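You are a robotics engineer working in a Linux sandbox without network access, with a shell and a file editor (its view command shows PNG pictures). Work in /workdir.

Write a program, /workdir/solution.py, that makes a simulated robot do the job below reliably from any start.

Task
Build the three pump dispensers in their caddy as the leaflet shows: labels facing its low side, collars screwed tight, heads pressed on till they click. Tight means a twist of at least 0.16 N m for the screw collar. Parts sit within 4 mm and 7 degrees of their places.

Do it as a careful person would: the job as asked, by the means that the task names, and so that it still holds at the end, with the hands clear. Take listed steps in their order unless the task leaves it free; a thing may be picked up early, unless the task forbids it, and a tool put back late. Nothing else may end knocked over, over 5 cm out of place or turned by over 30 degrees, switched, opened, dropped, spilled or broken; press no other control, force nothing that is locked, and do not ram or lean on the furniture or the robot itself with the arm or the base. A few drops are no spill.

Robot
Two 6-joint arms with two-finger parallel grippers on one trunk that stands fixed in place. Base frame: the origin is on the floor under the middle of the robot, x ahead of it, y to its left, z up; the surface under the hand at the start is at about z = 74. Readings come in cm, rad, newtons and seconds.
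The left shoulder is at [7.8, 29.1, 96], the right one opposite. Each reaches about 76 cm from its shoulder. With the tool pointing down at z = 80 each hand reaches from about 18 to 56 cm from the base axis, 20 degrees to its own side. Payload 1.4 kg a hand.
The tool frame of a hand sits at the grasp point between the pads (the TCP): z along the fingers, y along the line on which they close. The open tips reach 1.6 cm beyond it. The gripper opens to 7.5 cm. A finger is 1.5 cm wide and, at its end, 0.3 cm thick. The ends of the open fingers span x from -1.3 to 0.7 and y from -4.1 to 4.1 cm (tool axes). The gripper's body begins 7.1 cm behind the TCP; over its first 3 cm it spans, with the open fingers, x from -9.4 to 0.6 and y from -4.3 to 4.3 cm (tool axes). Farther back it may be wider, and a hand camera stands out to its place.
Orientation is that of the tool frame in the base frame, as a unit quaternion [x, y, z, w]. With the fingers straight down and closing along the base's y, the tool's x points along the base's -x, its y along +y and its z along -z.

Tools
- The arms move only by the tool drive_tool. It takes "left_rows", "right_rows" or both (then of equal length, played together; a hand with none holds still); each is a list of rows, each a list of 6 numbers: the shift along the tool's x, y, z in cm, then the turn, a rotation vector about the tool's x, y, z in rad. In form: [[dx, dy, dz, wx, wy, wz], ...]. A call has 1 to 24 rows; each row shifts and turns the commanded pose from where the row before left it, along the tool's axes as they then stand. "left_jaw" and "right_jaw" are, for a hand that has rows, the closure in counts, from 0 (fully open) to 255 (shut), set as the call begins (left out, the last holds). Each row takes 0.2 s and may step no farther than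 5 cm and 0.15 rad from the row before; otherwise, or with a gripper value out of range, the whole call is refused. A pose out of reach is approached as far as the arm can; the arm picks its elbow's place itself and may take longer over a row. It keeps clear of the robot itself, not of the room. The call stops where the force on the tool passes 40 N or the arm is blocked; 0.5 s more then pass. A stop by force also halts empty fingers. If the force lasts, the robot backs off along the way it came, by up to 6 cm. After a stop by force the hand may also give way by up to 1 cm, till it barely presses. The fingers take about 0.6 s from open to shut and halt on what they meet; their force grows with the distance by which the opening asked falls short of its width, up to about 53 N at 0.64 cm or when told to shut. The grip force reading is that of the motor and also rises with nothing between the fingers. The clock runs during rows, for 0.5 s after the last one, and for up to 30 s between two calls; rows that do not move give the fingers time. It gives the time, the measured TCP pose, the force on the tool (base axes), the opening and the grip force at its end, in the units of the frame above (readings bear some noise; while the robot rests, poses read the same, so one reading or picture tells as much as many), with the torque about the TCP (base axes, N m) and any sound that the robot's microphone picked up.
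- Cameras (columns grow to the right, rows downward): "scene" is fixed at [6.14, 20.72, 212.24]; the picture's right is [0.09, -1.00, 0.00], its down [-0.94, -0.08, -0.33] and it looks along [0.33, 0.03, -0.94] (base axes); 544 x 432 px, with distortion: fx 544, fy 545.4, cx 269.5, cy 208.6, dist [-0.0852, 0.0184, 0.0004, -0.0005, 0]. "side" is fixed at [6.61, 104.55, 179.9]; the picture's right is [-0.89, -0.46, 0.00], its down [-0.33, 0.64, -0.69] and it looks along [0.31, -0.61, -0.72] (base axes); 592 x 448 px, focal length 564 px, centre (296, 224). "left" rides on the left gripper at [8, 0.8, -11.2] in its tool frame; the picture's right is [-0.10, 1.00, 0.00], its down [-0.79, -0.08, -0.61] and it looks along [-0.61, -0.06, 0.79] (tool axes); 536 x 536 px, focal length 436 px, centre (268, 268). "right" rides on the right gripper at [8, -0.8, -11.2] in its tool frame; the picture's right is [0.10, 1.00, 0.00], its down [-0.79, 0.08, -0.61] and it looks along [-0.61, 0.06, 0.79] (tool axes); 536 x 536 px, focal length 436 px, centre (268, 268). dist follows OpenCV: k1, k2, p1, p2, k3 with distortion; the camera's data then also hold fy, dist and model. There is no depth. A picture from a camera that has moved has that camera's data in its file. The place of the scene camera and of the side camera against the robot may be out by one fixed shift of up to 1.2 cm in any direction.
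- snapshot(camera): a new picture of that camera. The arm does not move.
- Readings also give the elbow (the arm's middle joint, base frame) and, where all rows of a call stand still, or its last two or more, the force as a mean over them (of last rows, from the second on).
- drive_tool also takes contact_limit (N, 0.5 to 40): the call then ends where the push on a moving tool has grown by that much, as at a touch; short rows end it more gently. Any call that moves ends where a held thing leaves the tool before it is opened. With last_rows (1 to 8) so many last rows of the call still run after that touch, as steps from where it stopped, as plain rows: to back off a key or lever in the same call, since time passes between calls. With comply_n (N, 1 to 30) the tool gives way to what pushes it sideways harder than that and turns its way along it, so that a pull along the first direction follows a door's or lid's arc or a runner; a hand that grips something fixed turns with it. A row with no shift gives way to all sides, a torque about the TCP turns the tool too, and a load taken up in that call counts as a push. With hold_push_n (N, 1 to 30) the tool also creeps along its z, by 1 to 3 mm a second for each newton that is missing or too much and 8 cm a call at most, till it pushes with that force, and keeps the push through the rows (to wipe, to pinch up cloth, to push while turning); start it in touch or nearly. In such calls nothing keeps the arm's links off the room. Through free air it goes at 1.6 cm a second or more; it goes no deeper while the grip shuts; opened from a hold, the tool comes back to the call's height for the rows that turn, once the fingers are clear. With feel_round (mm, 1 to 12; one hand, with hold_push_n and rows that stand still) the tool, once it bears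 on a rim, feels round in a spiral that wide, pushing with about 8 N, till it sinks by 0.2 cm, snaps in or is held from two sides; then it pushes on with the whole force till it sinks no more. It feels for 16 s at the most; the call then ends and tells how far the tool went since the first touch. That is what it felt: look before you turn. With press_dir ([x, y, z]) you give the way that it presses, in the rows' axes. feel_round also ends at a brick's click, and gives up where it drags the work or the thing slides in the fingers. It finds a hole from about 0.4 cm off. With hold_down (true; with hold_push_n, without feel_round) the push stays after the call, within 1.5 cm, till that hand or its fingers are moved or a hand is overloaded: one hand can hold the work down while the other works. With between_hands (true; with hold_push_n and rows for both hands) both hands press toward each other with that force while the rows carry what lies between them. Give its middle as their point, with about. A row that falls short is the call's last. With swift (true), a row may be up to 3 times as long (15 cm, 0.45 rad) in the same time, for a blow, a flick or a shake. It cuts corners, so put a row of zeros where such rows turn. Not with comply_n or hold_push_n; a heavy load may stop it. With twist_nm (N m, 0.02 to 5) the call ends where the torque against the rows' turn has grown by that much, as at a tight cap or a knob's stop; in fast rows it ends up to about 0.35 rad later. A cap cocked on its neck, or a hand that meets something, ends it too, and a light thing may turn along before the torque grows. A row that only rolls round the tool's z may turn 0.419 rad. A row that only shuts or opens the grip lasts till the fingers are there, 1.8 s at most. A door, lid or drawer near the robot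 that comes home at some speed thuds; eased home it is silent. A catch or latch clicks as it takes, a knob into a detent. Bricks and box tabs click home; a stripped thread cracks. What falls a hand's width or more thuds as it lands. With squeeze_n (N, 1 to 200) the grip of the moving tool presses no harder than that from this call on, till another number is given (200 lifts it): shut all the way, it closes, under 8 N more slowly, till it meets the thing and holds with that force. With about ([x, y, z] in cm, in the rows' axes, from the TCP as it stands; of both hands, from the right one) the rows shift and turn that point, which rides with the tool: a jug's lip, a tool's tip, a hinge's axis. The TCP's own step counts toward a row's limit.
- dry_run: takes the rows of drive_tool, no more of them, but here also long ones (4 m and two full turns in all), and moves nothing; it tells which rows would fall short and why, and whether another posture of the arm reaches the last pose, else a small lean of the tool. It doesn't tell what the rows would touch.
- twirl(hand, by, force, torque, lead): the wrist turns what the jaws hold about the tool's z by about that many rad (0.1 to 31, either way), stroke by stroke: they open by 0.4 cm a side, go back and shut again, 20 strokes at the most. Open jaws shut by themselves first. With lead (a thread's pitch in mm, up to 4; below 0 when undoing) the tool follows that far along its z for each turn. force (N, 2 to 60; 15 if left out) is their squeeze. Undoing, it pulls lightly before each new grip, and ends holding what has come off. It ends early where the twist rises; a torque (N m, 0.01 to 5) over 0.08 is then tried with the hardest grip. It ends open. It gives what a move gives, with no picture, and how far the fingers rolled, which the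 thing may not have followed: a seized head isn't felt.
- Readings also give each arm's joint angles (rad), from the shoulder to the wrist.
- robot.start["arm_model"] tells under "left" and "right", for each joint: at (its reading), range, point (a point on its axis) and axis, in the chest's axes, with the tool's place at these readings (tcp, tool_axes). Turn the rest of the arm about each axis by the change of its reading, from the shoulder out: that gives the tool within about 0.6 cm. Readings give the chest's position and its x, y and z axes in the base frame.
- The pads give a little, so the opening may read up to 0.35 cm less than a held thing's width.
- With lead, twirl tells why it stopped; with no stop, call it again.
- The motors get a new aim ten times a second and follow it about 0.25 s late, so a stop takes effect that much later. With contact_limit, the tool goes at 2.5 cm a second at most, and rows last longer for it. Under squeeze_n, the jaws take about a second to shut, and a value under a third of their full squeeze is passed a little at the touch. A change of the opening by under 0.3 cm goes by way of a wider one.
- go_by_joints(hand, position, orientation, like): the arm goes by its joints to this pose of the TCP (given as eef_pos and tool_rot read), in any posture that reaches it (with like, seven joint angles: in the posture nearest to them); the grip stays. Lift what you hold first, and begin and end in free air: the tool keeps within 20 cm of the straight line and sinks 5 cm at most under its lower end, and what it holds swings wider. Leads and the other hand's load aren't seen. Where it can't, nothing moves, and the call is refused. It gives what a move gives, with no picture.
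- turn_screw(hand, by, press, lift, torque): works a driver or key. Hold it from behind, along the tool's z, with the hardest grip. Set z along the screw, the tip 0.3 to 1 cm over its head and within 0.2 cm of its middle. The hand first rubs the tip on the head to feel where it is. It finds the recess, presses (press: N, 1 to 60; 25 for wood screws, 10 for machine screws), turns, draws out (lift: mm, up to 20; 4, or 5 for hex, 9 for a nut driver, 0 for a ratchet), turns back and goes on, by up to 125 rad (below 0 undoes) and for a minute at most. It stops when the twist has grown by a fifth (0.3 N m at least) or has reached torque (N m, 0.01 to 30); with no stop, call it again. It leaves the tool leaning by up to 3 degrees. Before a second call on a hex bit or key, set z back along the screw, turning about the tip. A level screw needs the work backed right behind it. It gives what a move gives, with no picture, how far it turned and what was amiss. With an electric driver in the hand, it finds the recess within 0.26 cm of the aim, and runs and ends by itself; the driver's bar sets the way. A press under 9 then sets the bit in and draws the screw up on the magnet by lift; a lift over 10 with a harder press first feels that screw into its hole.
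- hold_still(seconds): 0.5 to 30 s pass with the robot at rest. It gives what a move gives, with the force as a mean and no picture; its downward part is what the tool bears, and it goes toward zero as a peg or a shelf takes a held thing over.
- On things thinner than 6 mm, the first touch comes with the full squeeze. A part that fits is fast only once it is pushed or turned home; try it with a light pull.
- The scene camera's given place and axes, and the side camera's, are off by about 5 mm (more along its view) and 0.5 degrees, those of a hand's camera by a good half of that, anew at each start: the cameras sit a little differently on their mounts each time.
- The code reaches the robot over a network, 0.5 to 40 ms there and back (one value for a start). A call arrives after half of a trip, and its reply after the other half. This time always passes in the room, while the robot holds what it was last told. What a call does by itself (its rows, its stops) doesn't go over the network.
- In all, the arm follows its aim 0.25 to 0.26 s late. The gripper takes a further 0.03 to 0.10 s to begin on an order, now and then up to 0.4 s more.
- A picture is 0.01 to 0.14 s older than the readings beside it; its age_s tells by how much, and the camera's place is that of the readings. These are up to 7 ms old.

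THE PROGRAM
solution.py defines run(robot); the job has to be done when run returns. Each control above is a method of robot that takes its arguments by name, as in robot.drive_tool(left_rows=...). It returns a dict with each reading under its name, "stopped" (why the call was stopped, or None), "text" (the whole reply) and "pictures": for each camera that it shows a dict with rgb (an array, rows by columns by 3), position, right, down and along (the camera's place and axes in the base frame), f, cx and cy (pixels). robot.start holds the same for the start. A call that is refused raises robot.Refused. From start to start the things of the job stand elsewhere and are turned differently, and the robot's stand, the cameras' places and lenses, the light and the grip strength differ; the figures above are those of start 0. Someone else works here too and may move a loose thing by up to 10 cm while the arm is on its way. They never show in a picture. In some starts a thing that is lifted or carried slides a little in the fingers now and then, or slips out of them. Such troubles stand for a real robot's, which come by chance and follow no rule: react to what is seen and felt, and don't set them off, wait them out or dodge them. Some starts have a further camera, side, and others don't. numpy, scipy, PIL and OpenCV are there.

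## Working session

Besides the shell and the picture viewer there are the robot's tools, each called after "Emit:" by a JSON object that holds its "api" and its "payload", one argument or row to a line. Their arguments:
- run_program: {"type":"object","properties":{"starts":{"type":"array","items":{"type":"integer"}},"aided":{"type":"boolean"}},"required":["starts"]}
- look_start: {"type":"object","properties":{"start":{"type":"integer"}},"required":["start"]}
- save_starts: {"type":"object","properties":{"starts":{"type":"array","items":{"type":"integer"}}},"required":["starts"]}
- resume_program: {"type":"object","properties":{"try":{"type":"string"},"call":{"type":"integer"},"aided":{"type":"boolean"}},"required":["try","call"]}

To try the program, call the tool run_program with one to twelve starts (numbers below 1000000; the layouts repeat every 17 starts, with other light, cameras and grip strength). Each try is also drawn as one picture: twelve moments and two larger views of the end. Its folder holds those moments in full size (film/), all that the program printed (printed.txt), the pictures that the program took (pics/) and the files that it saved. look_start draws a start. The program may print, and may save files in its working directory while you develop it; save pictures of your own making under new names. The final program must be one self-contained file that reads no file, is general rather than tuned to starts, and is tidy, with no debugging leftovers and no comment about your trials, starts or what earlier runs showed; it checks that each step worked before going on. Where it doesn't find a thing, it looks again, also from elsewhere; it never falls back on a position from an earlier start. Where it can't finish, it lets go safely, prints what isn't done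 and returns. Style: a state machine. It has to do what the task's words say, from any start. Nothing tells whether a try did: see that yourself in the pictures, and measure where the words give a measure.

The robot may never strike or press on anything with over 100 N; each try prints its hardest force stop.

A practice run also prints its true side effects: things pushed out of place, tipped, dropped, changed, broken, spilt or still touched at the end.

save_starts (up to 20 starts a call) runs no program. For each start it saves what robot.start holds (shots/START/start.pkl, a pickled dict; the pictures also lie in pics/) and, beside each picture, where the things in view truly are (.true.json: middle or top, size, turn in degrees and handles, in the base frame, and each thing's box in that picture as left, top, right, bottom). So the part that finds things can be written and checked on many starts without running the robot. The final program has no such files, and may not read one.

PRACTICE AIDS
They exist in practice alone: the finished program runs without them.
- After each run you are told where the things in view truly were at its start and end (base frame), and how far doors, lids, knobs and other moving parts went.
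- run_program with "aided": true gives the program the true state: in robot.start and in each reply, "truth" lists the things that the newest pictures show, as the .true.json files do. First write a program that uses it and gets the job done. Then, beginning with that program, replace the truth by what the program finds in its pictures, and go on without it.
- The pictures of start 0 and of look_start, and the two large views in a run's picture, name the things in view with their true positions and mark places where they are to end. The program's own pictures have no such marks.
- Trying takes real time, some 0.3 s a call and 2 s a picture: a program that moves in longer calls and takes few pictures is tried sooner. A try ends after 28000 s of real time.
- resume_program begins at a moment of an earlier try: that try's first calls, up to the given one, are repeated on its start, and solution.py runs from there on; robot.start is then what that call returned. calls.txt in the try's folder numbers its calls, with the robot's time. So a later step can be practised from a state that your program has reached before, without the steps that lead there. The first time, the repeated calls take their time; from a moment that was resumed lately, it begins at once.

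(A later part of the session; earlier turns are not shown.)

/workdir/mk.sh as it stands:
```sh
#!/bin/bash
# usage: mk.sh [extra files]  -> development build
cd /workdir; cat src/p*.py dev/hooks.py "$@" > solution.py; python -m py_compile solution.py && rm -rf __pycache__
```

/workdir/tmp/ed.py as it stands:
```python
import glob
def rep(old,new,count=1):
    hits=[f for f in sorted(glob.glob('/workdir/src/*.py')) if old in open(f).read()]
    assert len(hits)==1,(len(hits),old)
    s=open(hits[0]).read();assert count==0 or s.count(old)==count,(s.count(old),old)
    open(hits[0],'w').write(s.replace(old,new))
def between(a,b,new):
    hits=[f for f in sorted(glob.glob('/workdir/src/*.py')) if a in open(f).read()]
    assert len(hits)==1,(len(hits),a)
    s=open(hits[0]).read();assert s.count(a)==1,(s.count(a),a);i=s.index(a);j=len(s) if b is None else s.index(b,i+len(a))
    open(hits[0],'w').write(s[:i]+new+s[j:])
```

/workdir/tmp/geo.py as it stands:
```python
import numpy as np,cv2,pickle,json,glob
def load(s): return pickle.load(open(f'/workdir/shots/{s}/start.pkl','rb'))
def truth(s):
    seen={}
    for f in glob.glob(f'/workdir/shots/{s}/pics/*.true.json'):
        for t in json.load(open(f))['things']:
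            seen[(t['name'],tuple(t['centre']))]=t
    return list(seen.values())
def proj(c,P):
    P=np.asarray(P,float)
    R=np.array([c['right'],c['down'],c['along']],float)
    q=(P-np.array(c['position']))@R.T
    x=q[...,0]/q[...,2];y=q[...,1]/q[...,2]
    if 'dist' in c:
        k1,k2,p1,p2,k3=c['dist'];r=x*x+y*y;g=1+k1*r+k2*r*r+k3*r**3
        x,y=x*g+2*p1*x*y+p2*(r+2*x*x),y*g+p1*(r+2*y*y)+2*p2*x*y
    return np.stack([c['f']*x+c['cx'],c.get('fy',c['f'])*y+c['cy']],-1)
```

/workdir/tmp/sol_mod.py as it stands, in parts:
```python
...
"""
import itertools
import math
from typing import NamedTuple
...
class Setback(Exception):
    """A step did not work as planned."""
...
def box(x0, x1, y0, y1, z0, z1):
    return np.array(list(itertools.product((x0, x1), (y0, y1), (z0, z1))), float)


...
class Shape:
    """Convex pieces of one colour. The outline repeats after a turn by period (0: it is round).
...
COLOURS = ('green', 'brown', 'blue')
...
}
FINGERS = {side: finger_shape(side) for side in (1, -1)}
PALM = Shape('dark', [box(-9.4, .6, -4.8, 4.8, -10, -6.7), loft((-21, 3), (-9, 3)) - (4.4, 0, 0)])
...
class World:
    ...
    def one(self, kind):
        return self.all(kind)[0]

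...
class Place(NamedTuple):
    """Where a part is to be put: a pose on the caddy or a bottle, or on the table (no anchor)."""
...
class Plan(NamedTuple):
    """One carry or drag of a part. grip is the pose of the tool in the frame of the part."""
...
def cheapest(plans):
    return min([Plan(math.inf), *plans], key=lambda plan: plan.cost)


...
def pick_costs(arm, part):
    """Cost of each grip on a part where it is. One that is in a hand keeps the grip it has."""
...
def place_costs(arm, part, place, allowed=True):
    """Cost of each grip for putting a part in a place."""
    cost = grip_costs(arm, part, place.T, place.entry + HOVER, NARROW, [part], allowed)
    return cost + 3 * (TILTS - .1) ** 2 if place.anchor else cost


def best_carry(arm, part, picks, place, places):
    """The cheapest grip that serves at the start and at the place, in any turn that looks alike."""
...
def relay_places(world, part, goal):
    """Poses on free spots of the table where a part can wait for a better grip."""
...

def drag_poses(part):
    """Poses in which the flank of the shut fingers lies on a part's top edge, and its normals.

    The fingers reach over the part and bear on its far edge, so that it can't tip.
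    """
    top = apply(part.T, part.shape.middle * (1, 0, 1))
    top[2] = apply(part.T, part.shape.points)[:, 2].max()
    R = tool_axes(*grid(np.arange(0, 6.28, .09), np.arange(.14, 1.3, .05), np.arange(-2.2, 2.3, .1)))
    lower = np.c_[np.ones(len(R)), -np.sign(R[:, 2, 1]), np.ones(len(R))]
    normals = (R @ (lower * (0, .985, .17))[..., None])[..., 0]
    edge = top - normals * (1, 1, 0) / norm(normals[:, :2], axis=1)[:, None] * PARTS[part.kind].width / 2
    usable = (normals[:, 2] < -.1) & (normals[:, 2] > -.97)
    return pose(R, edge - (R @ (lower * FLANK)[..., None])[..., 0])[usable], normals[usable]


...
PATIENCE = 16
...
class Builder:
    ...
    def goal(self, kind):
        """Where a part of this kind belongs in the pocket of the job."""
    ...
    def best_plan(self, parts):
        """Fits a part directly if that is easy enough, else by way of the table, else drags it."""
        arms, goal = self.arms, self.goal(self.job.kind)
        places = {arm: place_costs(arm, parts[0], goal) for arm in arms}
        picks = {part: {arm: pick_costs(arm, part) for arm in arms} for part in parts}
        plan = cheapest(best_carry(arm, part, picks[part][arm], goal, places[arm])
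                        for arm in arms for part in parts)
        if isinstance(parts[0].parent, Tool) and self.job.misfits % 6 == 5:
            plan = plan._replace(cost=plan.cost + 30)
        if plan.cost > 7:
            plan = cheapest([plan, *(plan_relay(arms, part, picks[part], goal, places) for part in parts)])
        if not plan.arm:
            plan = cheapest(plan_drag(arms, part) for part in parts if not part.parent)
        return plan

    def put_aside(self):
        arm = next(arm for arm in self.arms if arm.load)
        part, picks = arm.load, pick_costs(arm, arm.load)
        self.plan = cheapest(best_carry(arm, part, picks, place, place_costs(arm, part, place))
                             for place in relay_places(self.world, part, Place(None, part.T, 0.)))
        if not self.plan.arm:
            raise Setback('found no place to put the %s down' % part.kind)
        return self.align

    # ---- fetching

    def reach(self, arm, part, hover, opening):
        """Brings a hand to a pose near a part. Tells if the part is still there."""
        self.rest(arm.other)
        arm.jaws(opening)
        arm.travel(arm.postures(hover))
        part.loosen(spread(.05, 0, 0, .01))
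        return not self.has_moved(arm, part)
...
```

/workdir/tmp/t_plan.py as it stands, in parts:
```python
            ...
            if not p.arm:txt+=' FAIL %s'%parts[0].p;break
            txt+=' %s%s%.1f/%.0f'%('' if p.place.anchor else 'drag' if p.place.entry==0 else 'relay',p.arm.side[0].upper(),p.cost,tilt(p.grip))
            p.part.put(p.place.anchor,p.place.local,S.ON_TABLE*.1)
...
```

View /workdir/tmp/m.png

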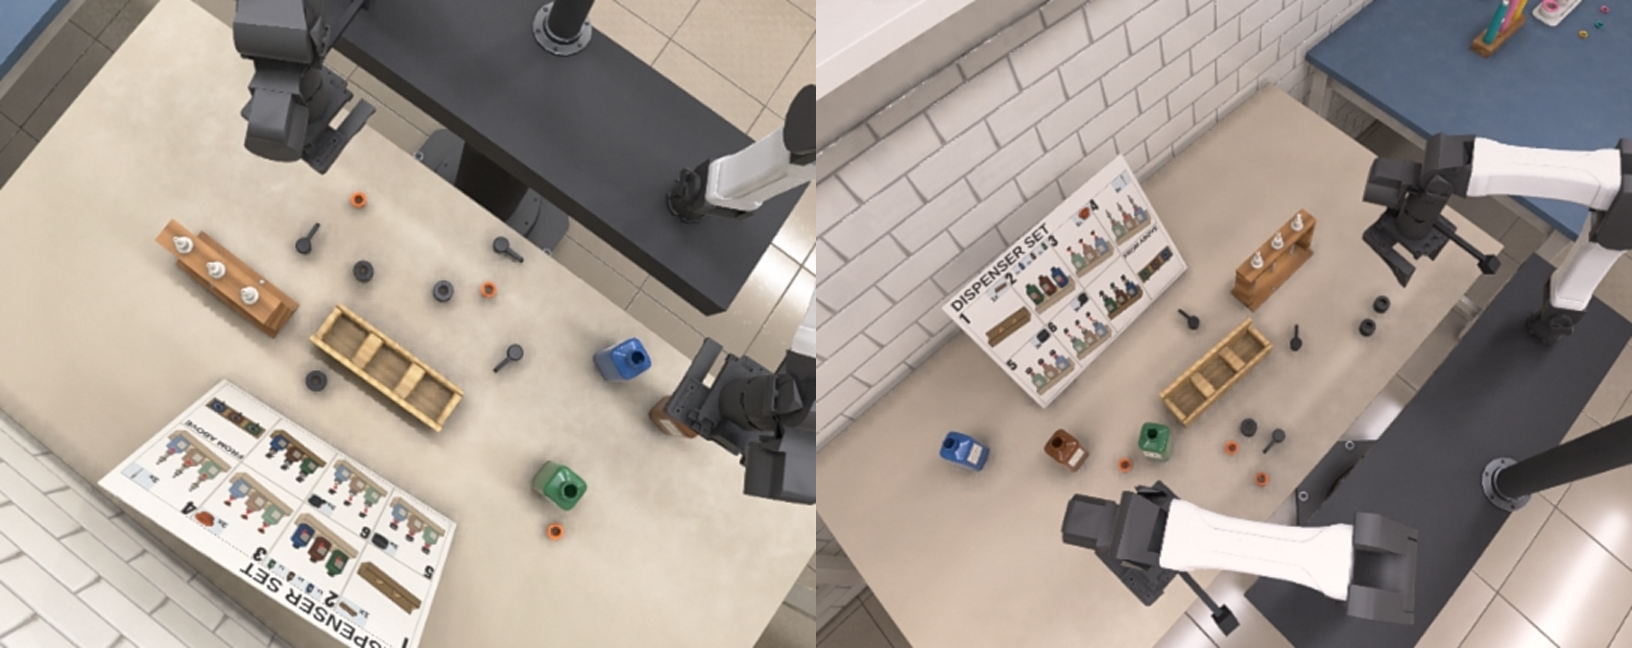

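```bash
cd /workdir/tmp && cat > e7.py <<'EOF'
from ed import *
rep("import itertools\n","import contextlib\nimport itertools\n")
rep("FINGERS = {side","""FULL_CADDY = Shape('wood', [box(-11.7, 11.7, -3.53, 3.53, 0, 11), box(-9.6, 9.6, -4.3, 1.6, 11, 19)])
FINGERS = {side""")
rep('''def drag_poses(part):''','''@contextlib.contextmanager
def filled(caddy):
    """Lets the caddy take up the room that it will need when the dispensers are built."""
    empty, caddy.shape = caddy.shape, FULL_CADDY
    try:
        yield
    finally:
        caddy.shape = empty


def plan_aside(arms, part):
    """Takes a part to a spot where it's easy to get at, even when the caddy is full."""
    world, picks = arms[0].world, {arm: pick_costs(arm, part) for arm in arms}
    with filled(world.one('caddy')):
        return cheapest(best_carry(arm, part, picks[arm], place,
                                   place_costs(arm, part, place, np.isfinite(picks[arm]).any(0)))
                        for place in relay_places(world, part, Place(None, part.T, 0.))
                        for arm in arms if np.isfinite(picks[arm]).any())


def plan_rescue(arms, part):
    """Brings a part forward that would be hard to get at behind the full caddy."""
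    now = min(pick_costs(arm, part).min() for arm in arms)
    with filled(arms[0].world.one('caddy')):
        later = min(pick_costs(arm, part).min() for arm in arms)
    return plan_aside(arms, part) if later > now + 1 else Plan(math.inf)


def drag_poses(part):''')
between("    def put_aside(self):","    # ---- fetching",'''    def put_aside(self):
        part = next(arm.load for arm in self.arms if arm.load)
        self.plan = plan_aside(self.arms, part)
        if not self.plan.arm:
            raise Setback('found no place to put the %s down' % part.kind)
        return self.align

''')
rep('''        arms, goal = self.arms, self.goal(self.job.kind)
        places =''','''        arms, job, goal = self.arms, self.job, self.goal(self.job.kind)
        if job.kind in COLOURS and job.attempts < PATIENCE // 2 and not parts[0].parent:
            plan = cheapest(plan_rescue(arms, t) for t in self.world.things
                            if t.located and t.kind in ('seal', 'collar', 'head'))
            if plan.arm:
                return plan
        places =''')
rep("isinstance(parts[0].parent, Tool) and self.job.misfits % 6 == 5","isinstance(parts[0].parent, Tool) and job.misfits % 6 == 5")
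rep('''        """Fits a part directly if that is easy enough, else by way of the table, else drags it."""''','''        """Fits a part directly if that is easy enough, else by way of the table, else drags it.

        Before a bottle goes in, it sees to the parts that it would shut in.
        """''')
EOF
python e7.py; sed -i "s/txt+=' %s%s%.1f\/%.0f'%(/txt+=' %s%s%s%.1f\/%.0f'%('' if p.part.kind==job.kind else '<%s %s>'%(p.part.kind,p.place.T[:2,3]),/" t_plan.py; export OMP_NUM_THREADS=1 OPENBLAS_NUM_THREADS=1; (python t_plan.py 0 1 2 3 4 5 6 7 8 > a.txt &  python t_plan.py 9 10 11 12 13 14 15 16 > b.txt; wait); cat a.txt b.txt | sed 's/ \[[lr] [-0-9 .]*\]//g'
```

```text
0 26s gr L0.7/10 | br L0.7/10 | bl L0.7/10 | se L0.5/10 | se L0.6/5 | se L1.1/25 | pu L1.6/40 | pu L1.9/45 | pu L2.3/50 | co L0.5/10 | co L0.6/10 | co dragR6.1/-2 relayR4.8/45 L0.5/15 | he L0.6/20 | he L2.2/45 | he L1.8/-10
1 23s gr L0.7/10 | br L0.7/15 | bl L0.7/10 | se L0.5/10 | se L0.5/10 | se L0.5/10 | pu L1.6/40 | pu L2.3/50 | pu R3.0/55 | co L0.5/10 | co L0.5/10 | co L0.6/20 | he L0.7/15 | he L0.6/15 | he L1.0/30
2 41s gr <collar [38. -8.]>relayL2.6/30 L0.7/15 | br L0.8/20 | bl L1.0/25 | se L0.6/10 | se L0.6/15 | se L0.8/25 | pu L2.7/55 | pu R2.3/50 | pu R1.6/40 | co L0.5/15 | co L0.7/20 | co L0.9/30 | he L0.5/20 | he L0.9/25 | he relayL4.5/40 L0.9/30
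3 37s gr <collar [ 32. -12.]>relayL0.8/30 L0.8/15 | br L0.7/15 | bl L1.6/40 | se L0.6/15 | se L0.6/15 | se L0.5/10 | pu R1.9/45 | pu L2.7/55 | pu L3.7/65 | co L0.6/20 | co L0.6/15 | co relayR4.0/-30 L0.5/15 | he L0.9/25 | he L1.1/25 | he relayR4.0/-30 L0.5/20
4 16s gr L3.7/65 | br L0.7/10 | bl L4.6/70 | se L0.5/10 | se L0.5/10 | se L0.6/10 | pu L0.8/20 | pu L0.8/20 | pu L0.9/25 | co L0.5/15 | co L0.5/10 | co L0.7/-10 | he L0.7/20 | he L0.5/15 | he L1.8/35
5 45s gr L0.7/10 | br L0.7/10 | bl L0.7/15 | se L0.5/10 | se L0.5/10 | se L0.6/15 | pu L2.7/55 | pu R1.9/45 | pu R1.3/35 | co L0.5/10 | co L0.8/25 | co L1.1/35 | he L0.5/15 | he relayR4.0/-30 L0.5/15 | he R1.9/-25
6 39s gr L0.7/10 | br L0.8/20 | bl relayL4.6/80 L0.7/15 | se L0.5/10 | se L0.5/10 | se dragL1.6/7 L2.1/45 | pu L0.8/20 | pu L0.8/20 | pu L0.9/25 | co L0.5/10 | co L0.5/10 | co relayR5.2/-30 L0.5/15 | he L0.5/15 | he L0.8/15 | he relayL4.3/40 L0.5/20
7 20s gr L1.3/35 | br L0.7/10 | bl L0.7/10 | se L0.5/10 | se L0.5/10 | se L0.5/10 | pu L1.1/30 | pu L1.3/35 | pu L1.9/45 | co L0.5/10 | co L0.5/5 | co L0.5/0 | he L0.8/20 | he L0.7/0 | he L5.1/40
8 21s gr L0.8/20 | br L1.1/25 | bl L1.6/40 | se L0.6/15 | se L0.8/25 | se L1.2/35 | pu L2.9/55 | pu L3.7/65 | pu L4.9/75 | co L0.6/20 | co L0.9/30 | co L1.5/40 | he L0.8/20 | he L2.4/-30 | he relayR5.3/40 L1.7/40
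9 27s gr L1.1/30 | br L0.9/25 | bl L0.7/10 | se L0.7/20 | se L0.5/10 | se L0.6/5 | pu L1.6/40 | pu L1.9/45 | pu L2.3/50 | co L0.9/30 | co L1.0/-20 | co R2.5/45 | he L1.1/25 | he L0.9/20 | he relayR4.1/40 L0.5/15
10 24s gr L1.8/40 | br L0.7/10 | bl L0.8/20 | se L0.5/10 | se L0.5/10 | se L0.7/20 | pu L1.1/30 | pu L1.3/35 | pu L1.9/45 | co L0.5/10 | co L0.5/10 | co L0.7/25 | he L0.4/10 | he L0.7/10 | he relayL4.8/-30 L0.4/10
11 47s gr <head [29.23  7.34]>relayL0.7/25 L0.7/10 | br L0.8/20 | bl L3.4/60 | se L0.5/10 | se L0.5/10 | se L0.5/10 | pu L1.9/45 | pu L2.3/50 | pu R1.9/45 | co L0.5/10 | co L0.5/10 | co L0.6/20 | he L0.5/15 | he L1.7/10 | he relayR4.1/-30 L0.5/20
12 25s gr L0.7/15 | br L0.7/10 | bl L0.7/10 | se L0.6/15 | se L0.5/10 | se L0.5/10 | pu L1.6/40 | pu L2.3/50 | pu L3.1/60 | co L0.6/20 | co L0.6/10 | co L0.9/-5 | he L0.6/20 | he L0.5/15 | he L0.6/10
13 17s gr L0.7/10 | br L0.7/10 | bl L0.7/10 | se L0.5/10 | se L0.5/10 | se L0.5/10 | pu L0.9/25 | pu L0.9/25 | pu L1.1/30 | co L0.5/10 | co L0.5/10 | co L0.5/10 | he L0.7/5 | he L0.9/0 | he L1.3/-5
14 27s gr L0.9/20 | br L0.7/10 | bl L0.7/10 | se L0.5/10 | se L0.5/10 | se L0.5/10 | pu L1.9/45 | pu L2.3/50 | pu R2.3/50 | co L0.5/10 | co L0.5/10 | co L0.5/10 | he L0.4/10 | he L0.5/15 | he dragR5.5/-2 R2.5/45
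15 49s gr <collar [28. 10.]>relayL0.6/30 L0.7/15 | br L0.7/15 | bl L0.8/20 | se L0.5/10 | se L0.6/15 | se L0.8/25 | pu L0.9/25 | pu L1.1/30 | pu L1.3/35 | co L0.5/15 | co L0.6/20 | co L1.4/-25 | he L0.5/20 | he relayR4.1/40 L0.5/20 | he dragL2.2/18 relayL4.5/15 L0.7/25
16 67s gr L0.7/10 | br L1.1/30 | bl L0.7/10 | se L0.5/10 | se L0.5/10 | se L0.6/0 | pu L1.3/35 | pu L1.6/40 | pu L1.9/45 | co L0.5/10 | co L0.5/10 | co dragR15.1/51 dragR1.2/16 relayR4.0/40 L0.5/10 | he L0.8/10 | he relayR4.1/40 L0.6/15 | he relayL4.6/-30 L0.7/20
```

```bash
cd /workdir/tmp && cat > e8.py <<'EOF'
from ed import *
rep("if later > now + 1 else","if later > max(now + 1, 3) else")
rep('''    world, picks = arms[0].world, {arm: pick_costs(arm, part) for arm in arms}
    with filled(world.one('caddy')):''','''    world, picks = arms[0].world, {arm: pick_costs(arm, part) for arm in arms}
    with filled(world.one('caddy')):''')
rep("for place in relay_places(world, part, Place(None, part.T, 0.))","for place in relay_places(world, part, world.one('caddy'))")
EOF
python e8.py; export OMP_NUM_THREADS=1 OPENBLAS_NUM_THREADS=1; (python t_plan.py 2 3 > a.txt &  python t_plan.py 11 15 > b.txt; wait); cat a.txt b.txt | sed 's/ \[[lr] [-0-9 .]*\]//g'; cd ..; ./mk.sh
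```

```text
2 40s gr <collar [38. -8.]>relayL2.6/30 L0.7/15 | br L0.8/20 | bl L1.0/25 | se L0.6/10 | se L0.6/15 | se L0.8/25 | pu L2.7/55 | pu R2.3/50 | pu R1.6/40 | co L0.5/15 | co L0.7/20 | co L0.9/30 | he L0.5/20 | he L0.9/25 | he relayL4.5/40 L0.9/30
3 35s gr <collar [ 32. -12.]>relayL0.8/30 L0.8/15 | br L0.7/15 | bl L1.6/40 | se L0.6/15 | se L0.6/15 | se L0.5/10 | pu R1.9/45 | pu L2.7/55 | pu L3.7/65 | co L0.6/20 | co L0.6/15 | co relayR4.0/-30 L0.5/15 | he L0.9/25 | he L1.1/25 | he relayR4.0/-30 L0.5/20
11 45s gr <head [29.23  7.34]>relayL0.7/25 L0.7/10 | br L0.8/20 | bl L3.4/60 | se L0.5/10 | se L0.5/10 | se L0.5/10 | pu L1.9/45 | pu L2.3/50 | pu R1.9/45 | co L0.5/10 | co L0.5/10 | co L0.6/20 | he L0.5/15 | he L1.7/10 | he relayR4.1/-30 L0.5/20
15 48s gr <collar [28. 10.]>relayL0.6/30 L0.7/15 | br L0.7/15 | bl L0.8/20 | se L0.5/10 | se L0.6/15 | se L0.8/25 | pu L0.9/25 | pu L1.1/30 | pu L1.3/35 | co L0.5/15 | co L0.6/20 | co L1.4/-25 | he L0.5/20 | he relayR4.1/40 L0.5/20 | he dragL2.2/18 relayL4.5/15 L0.7/25
```

Emit:
{"api": "run_program", "payload": {
  "starts": [17,19,21,23,28,31,32,33,22,26,27,29],
  "aided": true
}}

```text
start 17: the program ran to its end; ended at 1294 s after 784 calls; force stops 0; side effects: none; picture: runs/017_start17/film.png
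truly, at the start (base frame, cm): caddy middle [48.7, 34.2, 77.1], turned -79.0 degrees; green bottle middle [30.2, 61.0, 80.1], turned 173.0 degrees; neck seal middle [46.3, 18.4, 74.6], turned 168.0 degrees; pump middle [55.0, 3.0, 82.4], turned -90.0 degrees; brown bottle middle [34.9, 36.6, 80.1], turned 158.0 degrees; neck seal middle [27.3, 41.0, 74.6], turned 30.0 degrees; pump middle [55.0, -3.0, 82.4], turned -90.0 degrees; blue bottle middle [38.8, 54.4, 80.1], turned -159.0 degrees; neck seal middle [60.2, 37.8, 74.6], turned -15.0 degrees; pump middle [55.0, -9.0, 82.4], turned -90.0 degrees; screw collar middle [46.7, 7.9, 75.1], turned 164.0 degrees; pump head middle [47.1, -0.3, 75.1], turned -174.0 degrees; screw collar middle [73.3, -4.6, 75.1], turned 174.0 degrees; pump head middle [30.4, -3.0, 75.1], turned 32.0 degrees; screw collar middle [41.0, -4.7, 75.1], turned -4.0 degrees; pump head middle [34.7, -14.9, 75.1], turned 149.0 degrees
truly, at the end (base frame, cm): caddy middle [48.7, 34.2, 77.1], turned -79.0 degrees; green bottle middle [47.3, 42.0, 81.3], turned 101.0 degrees; pump middle [47.2, 42.0, 84.3], turned -102.0 degrees; brown bottle middle [48.7, 34.2, 81.3], turned 96.0 degrees; pump middle [48.7, 34.2, 84.3], turned -47.0 degrees; blue bottle middle [50.1, 26.4, 81.3], turned 101.0 degrees; pump middle [50.2, 26.3, 84.3], turned -98.0 degrees; screw collar middle [48.7, 34.2, 87.3], turned -91.0 degrees; pump head middle [47.3, 33.5, 91.8], turned -66.0 degrees; screw collar middle [72.3, -5.3, 75.1], turned 175.0 degrees; pump head middle [30.4, -3.0, 75.1], turned 32.0 degrees; screw collar middle [47.3, 42.0, 87.3], turned 44.0 degrees; pump head middle [45.7, 41.6, 91.8], turned -78.0 degrees
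('[784]', 'Not done: collar of the blue bottle, head of the blue bottle.') setbacks 6

start 19: the program ran to its end; ended at 1638 s after 844 calls; force stops 0; side effects: none; picture: runs/017_start19/film.png
truly, at the start (base frame, cm): caddy middle [51.1, 9.0, 77.1], turned -89.0 degrees; green bottle middle [50.0, 39.4, 80.1], turned -93.0 degrees; neck seal middle [55.8, 44.1, 74.6], turned -18.0 degrees; pump middle [55.0, -12.0, 82.4], turned -90.0 degrees; brown bottle middle [31.0, 48.4, 80.1], turned 78.0 degrees; neck seal middle [32.8, -10.7, 74.6], turned -19.0 degrees; pump middle [55.0, -18.0, 82.4], turned -90.0 degrees; blue bottle middle [29.5, 36.6, 80.1], turned -24.0 degrees; neck seal middle [32.1, 14.3, 74.6], turned 61.0 degrees; pump middle [55.0, -24.0, 82.4], turned -90.0 degrees; screw collar middle [36.6, 8.8, 75.1], turned -125.0 degrees; pump head middle [39.2, 23.0, 75.1], turned 79.0 degrees; screw collar middle [59.4, 1.4, 75.1], turned -138.0 degrees; pump head middle [25.3, 13.3, 75.1], turned -179.0 degrees; screw collar middle [41.5, -3.1, 75.1], turned -123.0 degrees; pump head middle [42.4, -13.1, 75.1], turned -85.0 degrees
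truly, at the end (base frame, cm): caddy middle [51.1, 9.0, 77.1], turned -89.0 degrees; green bottle middle [50.9, 16.9, 81.3], turned -88.0 degrees; pump middle [50.9, 16.9, 84.3], turned -30.0 degrees; brown bottle middle [51.0, 9.1, 81.3], turned 90.0 degrees; neck seal middle [51.4, 1.2, 87.2], turned 8.0 degrees; pump middle [51.0, 9.1, 84.3], turned -75.0 degrees; blue bottle middle [51.4, 1.2, 81.3], turned -87.0 degrees; pump middle [55.0, -24.1, 82.4], turned -100.0 degrees; screw collar middle [51.0, 9.1, 87.3], turned 132.0 degrees; pump head middle [39.2, 23.0, 75.1], turned 79.0 degrees; screw collar middle [59.4, 1.4, 75.1], turned -138.0 degrees; pump head middle [49.3, 16.8, 91.8], turned -87.0 degrees; screw collar middle [50.9, 16.9, 87.3], turned -15.0 degrees; pump head middle [49.8, 8.1, 91.7], turned -48.0 degrees
('[844]', 'Not done: pump of the blue bottle, collar of the blue bottle, head of the blue bottle.') setbacks 6

start 21: the program ran to its end; ended at 1260 s after 718 calls; force stops 0; side effects: none; picture: runs/017_start21/film.png
truly, at the start (base frame, cm): caddy middle [39.9, 40.2, 77.1], turned 180.0 degrees; green bottle middle [39.1, 93.6, 80.1], turned 178.0 degrees; neck seal middle [29.8, 69.5, 74.6], turned 11.0 degrees; pump middle [50.0, 23.0, 82.4], turned -90.0 degrees; brown bottle middle [48.5, 53.9, 80.1], turned -69.0 degrees; neck seal middle [22.5, 32.3, 74.6], turned 48.0 degrees; pump middle [50.0, 17.0, 82.4], turned -90.0 degrees; blue bottle middle [56.7, 84.0, 80.1], turned -101.0 degrees; neck seal middle [38.0, 59.3, 74.6], turned 29.0 degrees; pump middle [50.0, 11.0, 82.4], turned -90.0 degrees; screw collar middle [23.7, 53.0, 75.1], turned -132.0 degrees; pump head middle [36.3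, 28.1, 75.1], turned 111.0 degrees; screw collar middle [42.6, 8.7, 75.1], turned 66.0 degrees; pump head middle [23.7, 12.1, 75.1], turned 26.0 degrees; screw collar middle [35.2, 15.0, 75.1], turned -148.0 degrees; pump head middle [62.0, 17.9, 75.1], turned 171.0 degrees
truly, at the end (base frame, cm): caddy middle [39.8, 40.2, 77.1], turned 180.0 degrees; green bottle middle [47.5, 40.2, 81.3], turned 180.0 degrees; pump middle [47.6, 40.3, 84.3], turned -64.0 degrees; brown bottle middle [39.8, 40.1, 81.3], turned 1.0 degrees; pump middle [39.8, 40.1, 84.3], turned -23.0 degrees; blue bottle middle [31.9, 40.3, 81.3], turned -178.0 degrees; pump middle [32.0, 40.3, 84.3], turned 0.0 degrees; screw collar middle [47.5, 40.2, 87.3], turned 164.0 degrees; pump head middle [47.6, 41.8, 91.8], turned 179.0 degrees; screw collar middle [31.9, 40.3, 87.3], turned 82.0 degrees; pump head middle [39.9, 41.7, 91.8], turned 178.0 degrees; screw collar middle [39.8, 40.1, 87.3], turned -173.0 degrees; pump head middle [58.1, 19.9, 75.1], turned 162.0 degrees; leaflet middle [69.6, 54.2, 87.3], turned -92.0 degrees
('[718]', 'Not done: head of the blue bottle.') setbacks 14

start 23: the program ran to its end; ended at 284 s after 128 calls; force stops 0; side effects: none; picture: runs/017_start23/film.png
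truly, at the start (base frame, cm): caddy middle [46.1, 44.3, 77.1], turned 90.0 degrees; green bottle middle [26.8, 62.3, 80.1], turned -54.0 degrees; neck seal middle [31.2, 44.6, 74.6], turned 133.0 degrees; pump middle [50.0, 23.0, 82.4], turned -90.0 degrees; brown bottle middle [32.9, 76.2, 80.1], turned 133.0 degrees; neck seal middle [39.6, 92.9, 74.6], turned -27.0 degrees; pump middle [50.0, 17.0, 82.4], turned -90.0 degrees; blue bottle middle [57.2, 87.0, 80.1], turned 96.0 degrees; neck seal middle [41.1, 60.9, 74.6], turned 116.0 degrees; pump middle [50.0, 11.0, 82.4], turned -90.0 degrees; screw collar middle [31.0, 13.5, 75.1], turned -151.0 degrees; pump head middle [33.9, 22.8, 75.1], turned 113.0 degrees; screw collar middle [54.1, 5.2, 75.1], turned -35.0 degrees; pump head middle [28.1, 37.3, 75.1], turned 104.0 degrees; screw collar middle [25.8, 30.4, 75.1], turned -52.0 degrees; pump head middle [42.0, 24.1, 75.1], turned -62.0 degrees
truly, at the end (base frame, cm): caddy middle [46.1, 44.3, 77.1], turned 90.0 degrees; green bottle middle [46.1, 36.4, 81.3], turned -90.0 degrees; neck seal middle [31.2, 44.6, 74.6], turned 133.0 degrees; pump middle [50.0, 23.0, 82.4], turned -90.0 degrees; brown bottle middle [46.2, 44.2, 81.3], turned 90.0 degrees; neck seal middle [39.6, 92.9, 74.6], turned -27.0 degrees; pump middle [50.0, 17.0, 82.4], turned -90.0 degrees; blue bottle middle [57.4, 86.9, 80.1], turned 96.0 degrees; neck seal middle [41.1, 60.9, 74.6], turned 116.0 degrees; pump middle [50.0, 11.0, 82.4], turned -90.0 degrees; screw collar middle [31.0, 13.5, 75.1], turned -151.0 degrees; pump head middle [33.9, 22.8, 75.1], turned 113.0 degrees; screw collar middle [54.1, 5.2, 75.1], turned -35.0 degrees; pump head middle [28.1, 37.3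, 75.1], turned 104.0 degrees; screw collar middle [25.8, 30.4, 75.1], turned -52.0 degrees; pump head middle [42.0, 24.1, 75.1], turned -62.0 degrees
('[128]', 'Not done: blue bottle, seal of the green bottle, seal of the brown bottle, seal of the blue bottle, pump of the green bottle, pump of the b setbacks 14

start 28: the program ran to its end; ended at 1331 s after 768 calls; force stops 0; side effects: none; picture: runs/017_start28/film.png
truly, at the start (base frame, cm): caddy middle [47.1, 17.4, 77.1], turned -93.0 degrees; green bottle middle [45.4, 35.4, 80.1], turned 34.0 degrees; neck seal middle [27.2, 26.3, 74.6], turned -97.0 degrees; pump middle [55.0, -2.0, 82.4], turned -90.0 degrees; brown bottle middle [56.1, 48.0, 80.1], turned -80.0 degrees; neck seal middle [47.5, 42.2, 74.6], turned -8.0 degrees; pump middle [55.0, -8.0, 82.4], turned -90.0 degrees; blue bottle middle [69.7, 61.5, 80.1], turned -61.0 degrees; neck seal middle [35.2, 25.9, 74.6], turned -54.0 degrees; pump middle [55.0, -14.0, 82.4], turned -90.0 degrees; screw collar middle [35.5, 20.8, 75.1], turned -83.0 degrees; pump head middle [60.2, 12.7, 75.1], turned 91.0 degrees; screw collar middle [31.9, -11.5, 75.1], turned 153.0 degrees; pump head middle [30.2, 19.7, 75.1], turned -178.0 degrees; screw collar middle [32.9, -17.8, 75.1], turned -46.0 degrees; pump head middle [41.2, 0.4, 75.1], turned 39.0 degrees
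truly, at the end (base frame, cm): caddy middle [47.2, 17.4, 77.1], turned -92.0 degrees; green bottle middle [47.5, 25.2, 81.3], turned 87.0 degrees; pump middle [47.5, 25.3, 84.3], turned -81.0 degrees; brown bottle middle [47.2, 17.5, 81.3], turned -93.0 degrees; pump middle [47.2, 17.5, 84.3], turned -63.0 degrees; blue bottle middle [47.0, 9.6, 81.3], turned -97.0 degrees; pump middle [47.0, 9.6, 84.3], turned -38.0 degrees; screw collar middle [47.5, 25.2, 87.3], turned -65.0 degrees; pump head middle [45.6, 17.5, 91.8], turned -90.0 degrees; screw collar middle [47.2, 17.5, 87.3], turned -127.0 degrees; pump head middle [45.9, 25.3, 91.8], turned -92.0 degrees; screw collar middle [47.0, 9.6, 87.3], turned 9.0 degrees; pump head middle [45.4, 9.7, 91.8], turned -94.0 degrees
('[768]', 'All three dispensers are built.') setbacks 4

start 31: the program ran to its end; ended at 1176 s after 712 calls; force stops 0; side effects: none; picture: runs/017_start31/film.png
truly, at the start (base frame, cm): caddy middle [32.4, 27.7, 77.1], turned -58.0 degrees; green bottle middle [59.5, 22.8, 80.1], turned -47.0 degrees; neck seal middle [30.8, 52.3, 74.6], turned 13.0 degrees; pump middle [55.0, -2.0, 82.4], turned -90.0 degrees; brown bottle middle [42.4, 52.3, 80.1], turned 65.0 degrees; neck seal middle [48.4, 34.4, 74.6], turned 27.0 degrees; pump middle [55.0, -8.0, 82.4], turned -90.0 degrees; blue bottle middle [48.8, 22.0, 80.1], turned 10.0 degrees; neck seal middle [54.1, 32.3, 74.6], turned 76.0 degrees; pump middle [55.0, -14.0, 82.4], turned -90.0 degrees; screw collar middle [35.7, 10.9, 75.1], turned -138.0 degrees; pump head middle [54.5, 12.6, 75.1], turned -176.0 degrees; screw collar middle [31.0, -13.0, 75.1], turned -163.0 degrees; pump head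 middle [74.2, -11.1, 75.1], turned -72.0 degrees; screw collar middle [40.5, -0.4, 75.1], turned 119.0 degrees; pump head middle [31.0, 2.0, 75.1], turned -146.0 degrees
truly, at the end (base frame, cm): caddy middle [32.4, 27.7, 77.1], turned -58.0 degrees; green bottle middle [28.2, 34.5, 81.3], turned -58.0 degrees; pump middle [28.2, 34.5, 84.3], turned 8.0 degrees; brown bottle middle [32.3, 27.8, 81.3], turned 123.0 degrees; pump middle [32.3, 27.8, 84.3], turned 11.0 degrees; blue bottle middle [36.5, 21.1, 81.3], turned -56.0 degrees; pump middle [36.5, 21.1, 84.3], turned -90.0 degrees; screw collar middle [28.2, 34.5, 87.3], turned -119.0 degrees; pump head middle [30.9, 27.0, 91.8], turned -58.0 degrees; screw collar middle [36.5, 21.1, 87.3], turned -128.0 degrees; pump head middle [74.2, -11.1, 75.1], turned -72.0 degrees; screw collar middle [32.3, 27.8, 87.3], turned 153.0 degrees; pump head middle [26.9, 33.6, 91.8], turned -58.0 degrees
('[712]', 'Not done: head of the blue bottle.') setbacks 14

start 32: the program ran to its end; ended at 1307 s after 813 calls; force stops 0; side effects: none; picture: runs/017_start32/film.png
truly, at the start (base frame, cm): caddy middle [53.3, 38.7, 77.1], turned -64.0 degrees; green bottle middle [40.3, 59.4, 80.1], turned 121.0 degrees; neck seal middle [35.6, 50.9, 74.6], turned 164.0 degrees; pump middle [50.0, 13.0, 82.4], turned -90.0 degrees; brown bottle middle [27.0, 56.3, 80.1], turned -112.0 degrees; neck seal middle [49.9, 65.9, 74.6], turned -100.0 degrees; pump middle [50.0, 7.0, 82.4], turned -90.0 degrees; blue bottle middle [36.1, 68.7, 80.1], turned 18.0 degrees; neck seal middle [29.9, 44.7, 74.6], turned 89.0 degrees; pump middle [50.0, 1.0, 82.4], turned -90.0 degrees; screw collar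 middle [21.1, 8.0, 75.1], turned -175.0 degrees; pump head middle [37.9, 16.5, 75.1], turned 161.0 degrees; screw collar middle [38.0, -6.9, 75.1], turned -38.0 degrees; pump head middle [46.4, -12.9, 75.1], turned 121.0 degrees; screw collar middle [59.7, 22.2, 75.1], turned 22.0 degrees; pump head middle [58.8, 13.7, 75.1], turned 79.0 degrees
truly, at the end (base frame, cm): caddy middle [53.3, 38.7, 77.1], turned -64.0 degrees; green bottle middle [49.9, 45.8, 81.3], turned 116.0 degrees; pump middle [49.9, 45.8, 84.3], turned -86.0 degrees; brown bottle middle [53.3, 38.6, 81.3], turned -62.0 degrees; pump middle [53.2, 38.6, 84.3], turned -24.0 degrees; blue bottle middle [56.9, 31.7, 81.3], turned -63.0 degrees; pump middle [56.9, 31.7, 84.3], turned -66.0 degrees; screw collar middle [56.9, 31.7, 87.3], turned 91.0 degrees; pump head middle [48.5, 45.1, 91.8], turned -63.0 degrees; screw collar middle [49.9, 45.8, 87.3], turned -29.0 degrees; pump head middle [51.8, 38.0, 91.8], turned -64.0 degrees; screw collar middle [53.3, 38.6, 87.3], turned 133.0 degrees; pump head middle [55.5, 31.0, 91.8], turned -65.0 degrees
('[813]', 'All three dispensers are built.') setbacks 0

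start 33: the program ran to its end; ended at 1370 s after 821 calls; force stops 0; side effects: none; picture: runs/017_start33/film.png
truly, at the start (base frame, cm): caddy middle [39.6, 32.4, 77.1], turned 0.0 degrees; green bottle middle [39.3, 61.2, 80.1], turned -115.0 degrees; neck seal middle [31.2, 50.4, 74.6], turned 97.0 degrees; pump middle [55.0, 8.0, 82.4], turned -90.0 degrees; brown bottle middle [60.0, 48.6, 80.1], turned 10.0 degrees; neck seal middle [48.4, 52.3, 74.6], turned -96.0 degrees; pump middle [55.0, 2.0, 82.4], turned -90.0 degrees; blue bottle middle [36.9, 43.3, 80.1], turned 108.0 degrees; neck seal middle [29.9, 40.4, 74.6], turned 77.0 degrees; pump middle [55.0, -4.0, 82.4], turned -90.0 degrees; screw collar middle [36.7, 2.2, 75.1], turned 86.0 degrees; pump head middle [52.8, 40.0, 75.1], turned 73.0 degrees; screw collar middle [67.5, -1.6, 75.1], turned 39.0 degrees; pump head middle [53.8, -18.1, 75.1], turned -108.0 degrees; screw collar middle [26.1, -3.7, 75.1], turned -34.0 degrees; pump head middle [47.9, 3.3, 75.1], turned -176.0 degrees
truly, at the end (base frame, cm): caddy middle [39.6, 32.4, 77.1], turned 0.0 degrees; green bottle middle [31.6, 32.5, 81.3], turned -179.0 degrees; pump middle [31.7, 32.5, 84.3], turned -108.0 degrees; brown bottle middle [39.5, 32.4, 81.3], turned 1.0 degrees; pump middle [39.4, 32.4, 84.3], turned 11.0 degrees; blue bottle middle [47.3, 32.5, 81.3], turned 177.0 degrees; pump middle [47.2, 32.5, 84.3], turned -124.0 degrees; screw collar middle [31.6, 32.5, 87.3], turned 105.0 degrees; pump head middle [31.4, 31.0, 91.8], turned -12.0 degrees; screw collar middle [47.3, 32.5, 87.3], turned 179.0 degrees; pump head middle [39.4, 30.8, 91.8], turned 0.0 degrees; screw collar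 middle [39.5, 32.4, 87.3], turned 107.0 degrees; pump head middle [46.6, 33.9, 91.7], turned -156.0 degrees
('[821]', 'All three dispensers are built.') setbacks 1

start 22: the program ran to its end; ended at 1218 s after 713 calls; force stops 0; side effects: pd head0 is still touched; picture: runs/017_start22/film.png
truly, at the start (base frame, cm): caddy middle [45.9, 11.0, 77.1], turned -90.0 degrees; green bottle middle [49.2, 30.8, 80.1], turned 127.0 degrees; neck seal middle [31.3, 47.1, 74.6], turned -172.0 degrees; pump middle [55.0, -12.0, 82.4], turned -90.0 degrees; brown bottle middle [42.3, 54.4, 80.1], turned -13.0 degrees; neck seal middle [28.7, 13.7, 74.6], turned 56.0 degrees; pump middle [55.0, -18.0, 82.4], turned -90.0 degrees; blue bottle middle [51.3, 47.1, 80.1], turned -136.0 degrees; neck seal middle [31.6, 6.0, 74.6], turned 125.0 degrees; pump middle [55.0, -24.0, 82.4], turned -90.0 degrees; screw collar middle [34.3, 0.2, 75.1], turned 156.0 degrees; pump head middle [41.7, -21.7, 75.1], turned 37.0 degrees; screw collar middle [42.8, -14.5, 75.1], turned -41.0 degrees; pump head middle [36.3, -11.5, 75.1], turned -159.0 degrees; screw collar middle [59.3, 8.1, 75.1], turned -121.0 degrees; pump head middle [36.7, -33.4, 75.1], turned 75.0 degrees
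truly, at the end (base frame, cm): caddy middle [45.9, 11.0, 77.1], turned -90.0 degrees; green bottle middle [45.8, 18.9, 81.3], turned 90.0 degrees; pump middle [45.8, 3.1, 84.3], turned -94.0 degrees; brown bottle middle [46.0, 10.9, 81.3], turned -89.0 degrees; pump middle [45.9, 10.9, 84.3], turned -65.0 degrees; blue bottle middle [45.8, 3.1, 81.3], turned 88.0 degrees; pump middle [45.8, 18.9, 84.3], turned -30.0 degrees; screw collar middle [45.8, 18.9, 87.3], turned 158.0 degrees; pump head middle [41.7, -21.8, 77.7], turned 37.0 degrees; screw collar middle [46.0, 10.9, 87.3], turned -6.0 degrees; pump head middle [44.3, 18.9, 91.8], turned -90.0 degrees; screw collar middle [45.8, 3.1, 87.3], turned -96.0 degrees; pump head middle [36.7, -33.4, 75.1], turned 75.0 degrees
('[713]', 'Not done: head of the brown bottle, head of the blue bottle.') setbacks 14

start 26: the program ran to its end; ended at 1273 s after 772 calls; force stops 0; side effects: none; picture: runs/017_start26/film.png
truly, at the start (base frame, cm): caddy middle [48.1, 23.0, 77.1], turned -178.0 degrees; green bottle middle [59.2, 51.4, 80.1], turned 21.0 degrees; neck seal middle [25.1, 34.2, 74.6], turned -9.0 degrees; pump middle [55.0, 3.0, 82.4], turned -90.0 degrees; brown bottle middle [43.0, 71.2, 80.1], turned 74.0 degrees; neck seal middle [34.4, 15.6, 74.6], turned 140.0 degrees; pump middle [55.0, -3.0, 82.4], turned -90.0 degrees; blue bottle middle [38.4, 54.7, 80.1], turned 95.0 degrees; neck seal middle [27.6, 39.9, 74.6], turned 59.0 degrees; pump middle [55.0, -9.0, 82.4], turned -90.0 degrees; screw collar middle [43.7, 15.3, 75.1], turned 6.0 degrees; pump head middle [35.3, 32.2, 75.1], turned 157.0 degrees; screw collar middle [46.2, -9.5, 75.1], turned -47.0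 degrees; pump head middle [52.6, -21.3, 75.1], turned -44.0 degrees; screw collar middle [66.2, -16.1, 75.1], turned -152.0 degrees; pump head middle [35.2, -12.6, 75.1], turned 12.0 degrees
truly, at the end (base frame, cm): caddy middle [48.1, 22.9, 77.1], turned -178.0 degrees; green bottle middle [56.0, 23.3, 81.3], turned 3.0 degrees; pump middle [55.9, 23.3, 84.3], turned -109.0 degrees; brown bottle middle [48.1, 22.9, 81.3], turned 1.0 degrees; pump middle [48.1, 22.9, 84.3], turned -12.0 degrees; blue bottle middle [40.2, 22.8, 81.3], turned 2.0 degrees; pump middle [40.2, 22.7, 84.3], turned -122.0 degrees; screw collar middle [48.1, 22.9, 87.3], turned -24.0 degrees; pump head middle [48.1, 24.5, 91.8], turned -178.0 degrees; screw collar middle [56.0, 23.3, 87.3], turned -103.0 degrees; pump head middle [40.2, 24.3, 91.8], turned -178.0 degrees; screw collar middle [40.2, 22.8, 87.3], turned -161.0 degrees; pump head middle [56.2, 24.9, 91.7], turned 169.0 degrees
('[772]', 'All three dispensers are built.') setbacks 1

start 27: the program ran to its end; ended at 428 s after 228 calls; force stops 6, the hardest at 58 N; side effects: none; picture: runs/017_start27/film.png
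truly, at the start (base frame, cm): caddy middle [35.5, 35.9, 77.1], turned 91.0 degrees; green bottle middle [53.9, 71.3, 80.1], turned 178.0 degrees; neck seal middle [58.4, 43.7, 74.6], turned 19.0 degrees; pump middle [50.0, 3.0, 82.4], turned -90.0 degrees; brown bottle middle [31.8, 67.6, 80.1], turned 77.0 degrees; neck seal middle [24.3, 33.5, 74.6], turned -116.0 degrees; pump middle [50.0, -3.0, 82.4], turned -90.0 degrees; blue bottle middle [51.0, 59.5, 80.1], turned 174.0 degrees; neck seal middle [33.0, 7.7, 74.6], turned 150.0 degrees; pump middle [50.0, -9.0, 82.4], turned -90.0 degrees; screw collar middle [33.9, 18.9, 75.1], turned 57.0 degrees; pump head middle [54.2, 27.6, 75.1], turned 54.0 degrees; screw collar middle [40.4, -14.5, 75.1], turned -34.0 degrees; pump head middle [19.2, 30.8, 75.1], turned -8.0 degrees; screw collar middle [55.6, 20.2, 75.1], turned -175.0 degrees; pump head middle [41.0, 18.0, 75.1], turned 15.0 degrees
truly, at the end (base frame, cm): caddy middle [31.4, 27.6, 77.6], turned 65.0 degrees; green bottle middle [53.9, 71.3, 80.1], turned 178.0 degrees; neck seal middle [58.4, 43.7, 74.6], turned 19.0 degrees; pump middle [49.9, 2.9, 82.4], turned -93.0 degrees; brown bottle middle [31.8, 67.6, 80.1], turned 77.0 degrees; neck seal middle [24.3, 33.5, 74.6], turned -116.0 degrees; pump middle [50.0, -3.0, 82.4], turned -90.0 degrees; blue bottle middle [52.1, 60.2, 80.1], turned 175.0 degrees; neck seal middle [33.0, 7.7, 74.6], turned 150.0 degrees; pump middle [50.0, -9.0, 82.4], turned -90.0 degrees; screw collar middle [33.2, 15.9, 75.1], turned 61.0 degrees; pump head middle [54.2, 27.6, 75.1], turned 54.0 degrees; screw collar middle [40.4, -14.5, 75.1], turned -34.0 degrees; pump head middle [19.2, 30.8, 75.1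], turned -8.0 degrees; screw collar middle [55.6, 20.2, 75.1], turned -175.0 degrees; pump head middle [41.0, 18.0, 75.1], turned 15.0 degrees
('[227]', 'Not done: green bottle, brown bottle, blue bottle, seal of the green bottle, seal of the brown bottle, seal of the blue bottle, pump of the setbacks 14

start 29: the program ran to its end; ended at 1605 s after 807 calls; force stops 0; side effects: pd seal1 on the floor; picture: runs/017_start29/film.png
truly, at the start (base frame, cm): caddy middle [49.2, 22.8, 77.1], turned 112.0 degrees; green bottle middle [36.7, 31.0, 80.1], turned -171.0 degrees; neck seal middle [29.7, 32.0, 74.6], turned -146.0 degrees; pump middle [50.0, -7.0, 82.4], turned -90.0 degrees; brown bottle middle [40.7, 45.9, 80.1], turned -100.0 degrees; neck seal middle [43.3, 53.8, 74.6], turned -69.0 degrees; pump middle [50.0, -13.0, 82.4], turned -90.0 degrees; blue bottle middle [23.5, 38.6, 80.1], turned 111.0 degrees; neck seal middle [27.5, -4.2, 74.6], turned 51.0 degrees; pump middle [50.0, -19.0, 82.4], turned -90.0 degrees; screw collar middle [41.8, 7.0, 75.1], turned 90.0 degrees; pump head middle [37.4, 18.1, 75.1], turned 157.0 degrees; screw collar middle [21.6, -10.3, 75.1], turned -159.0 degrees; pump head middle [36.1, 2.4, 75.1], turned 87.0 degrees; screw collar middle [41.4, -3.6, 75.1], turned 83.0 degrees; pump head middle [29.2, 19.4, 75.1], turned 72.0 degrees
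truly, at the end (base frame, cm): caddy middle [49.2, 22.9, 77.1], turned 112.0 degrees; green bottle middle [52.2, 15.6, 81.3], turned 113.0 degrees; pump middle [52.2, 15.6, 84.3], turned -37.0 degrees; brown bottle middle [49.3, 22.8, 81.3], turned 113.0 degrees; pump middle [49.3, 22.8, 84.3], turned 15.0 degrees; blue bottle middle [46.3, 30.2, 81.3], turned 114.0 degrees; pump middle [50.0, -19.0, 82.4], turned -90.0 degrees; screw collar middle [52.2, 15.6, 87.3], turned 120.0 degrees; pump head middle [53.7, 16.2, 91.8], turned 111.0 degrees; screw collar middle [21.6, -10.3, 75.1], turned -159.0 degrees; pump head middle [50.8, 23.4, 91.7], turned 113.0 degrees; screw collar middle [49.3, 22.8, 87.3], turned -131.0 degrees; pump head middle [29.2, 19.4, 75.1], turned 72.0 degrees
('[807]', 'Not done: seal of the blue bottle, pump of the blue bottle, collar of the blue bottle, head of the blue bottle.') setbacks 5
```

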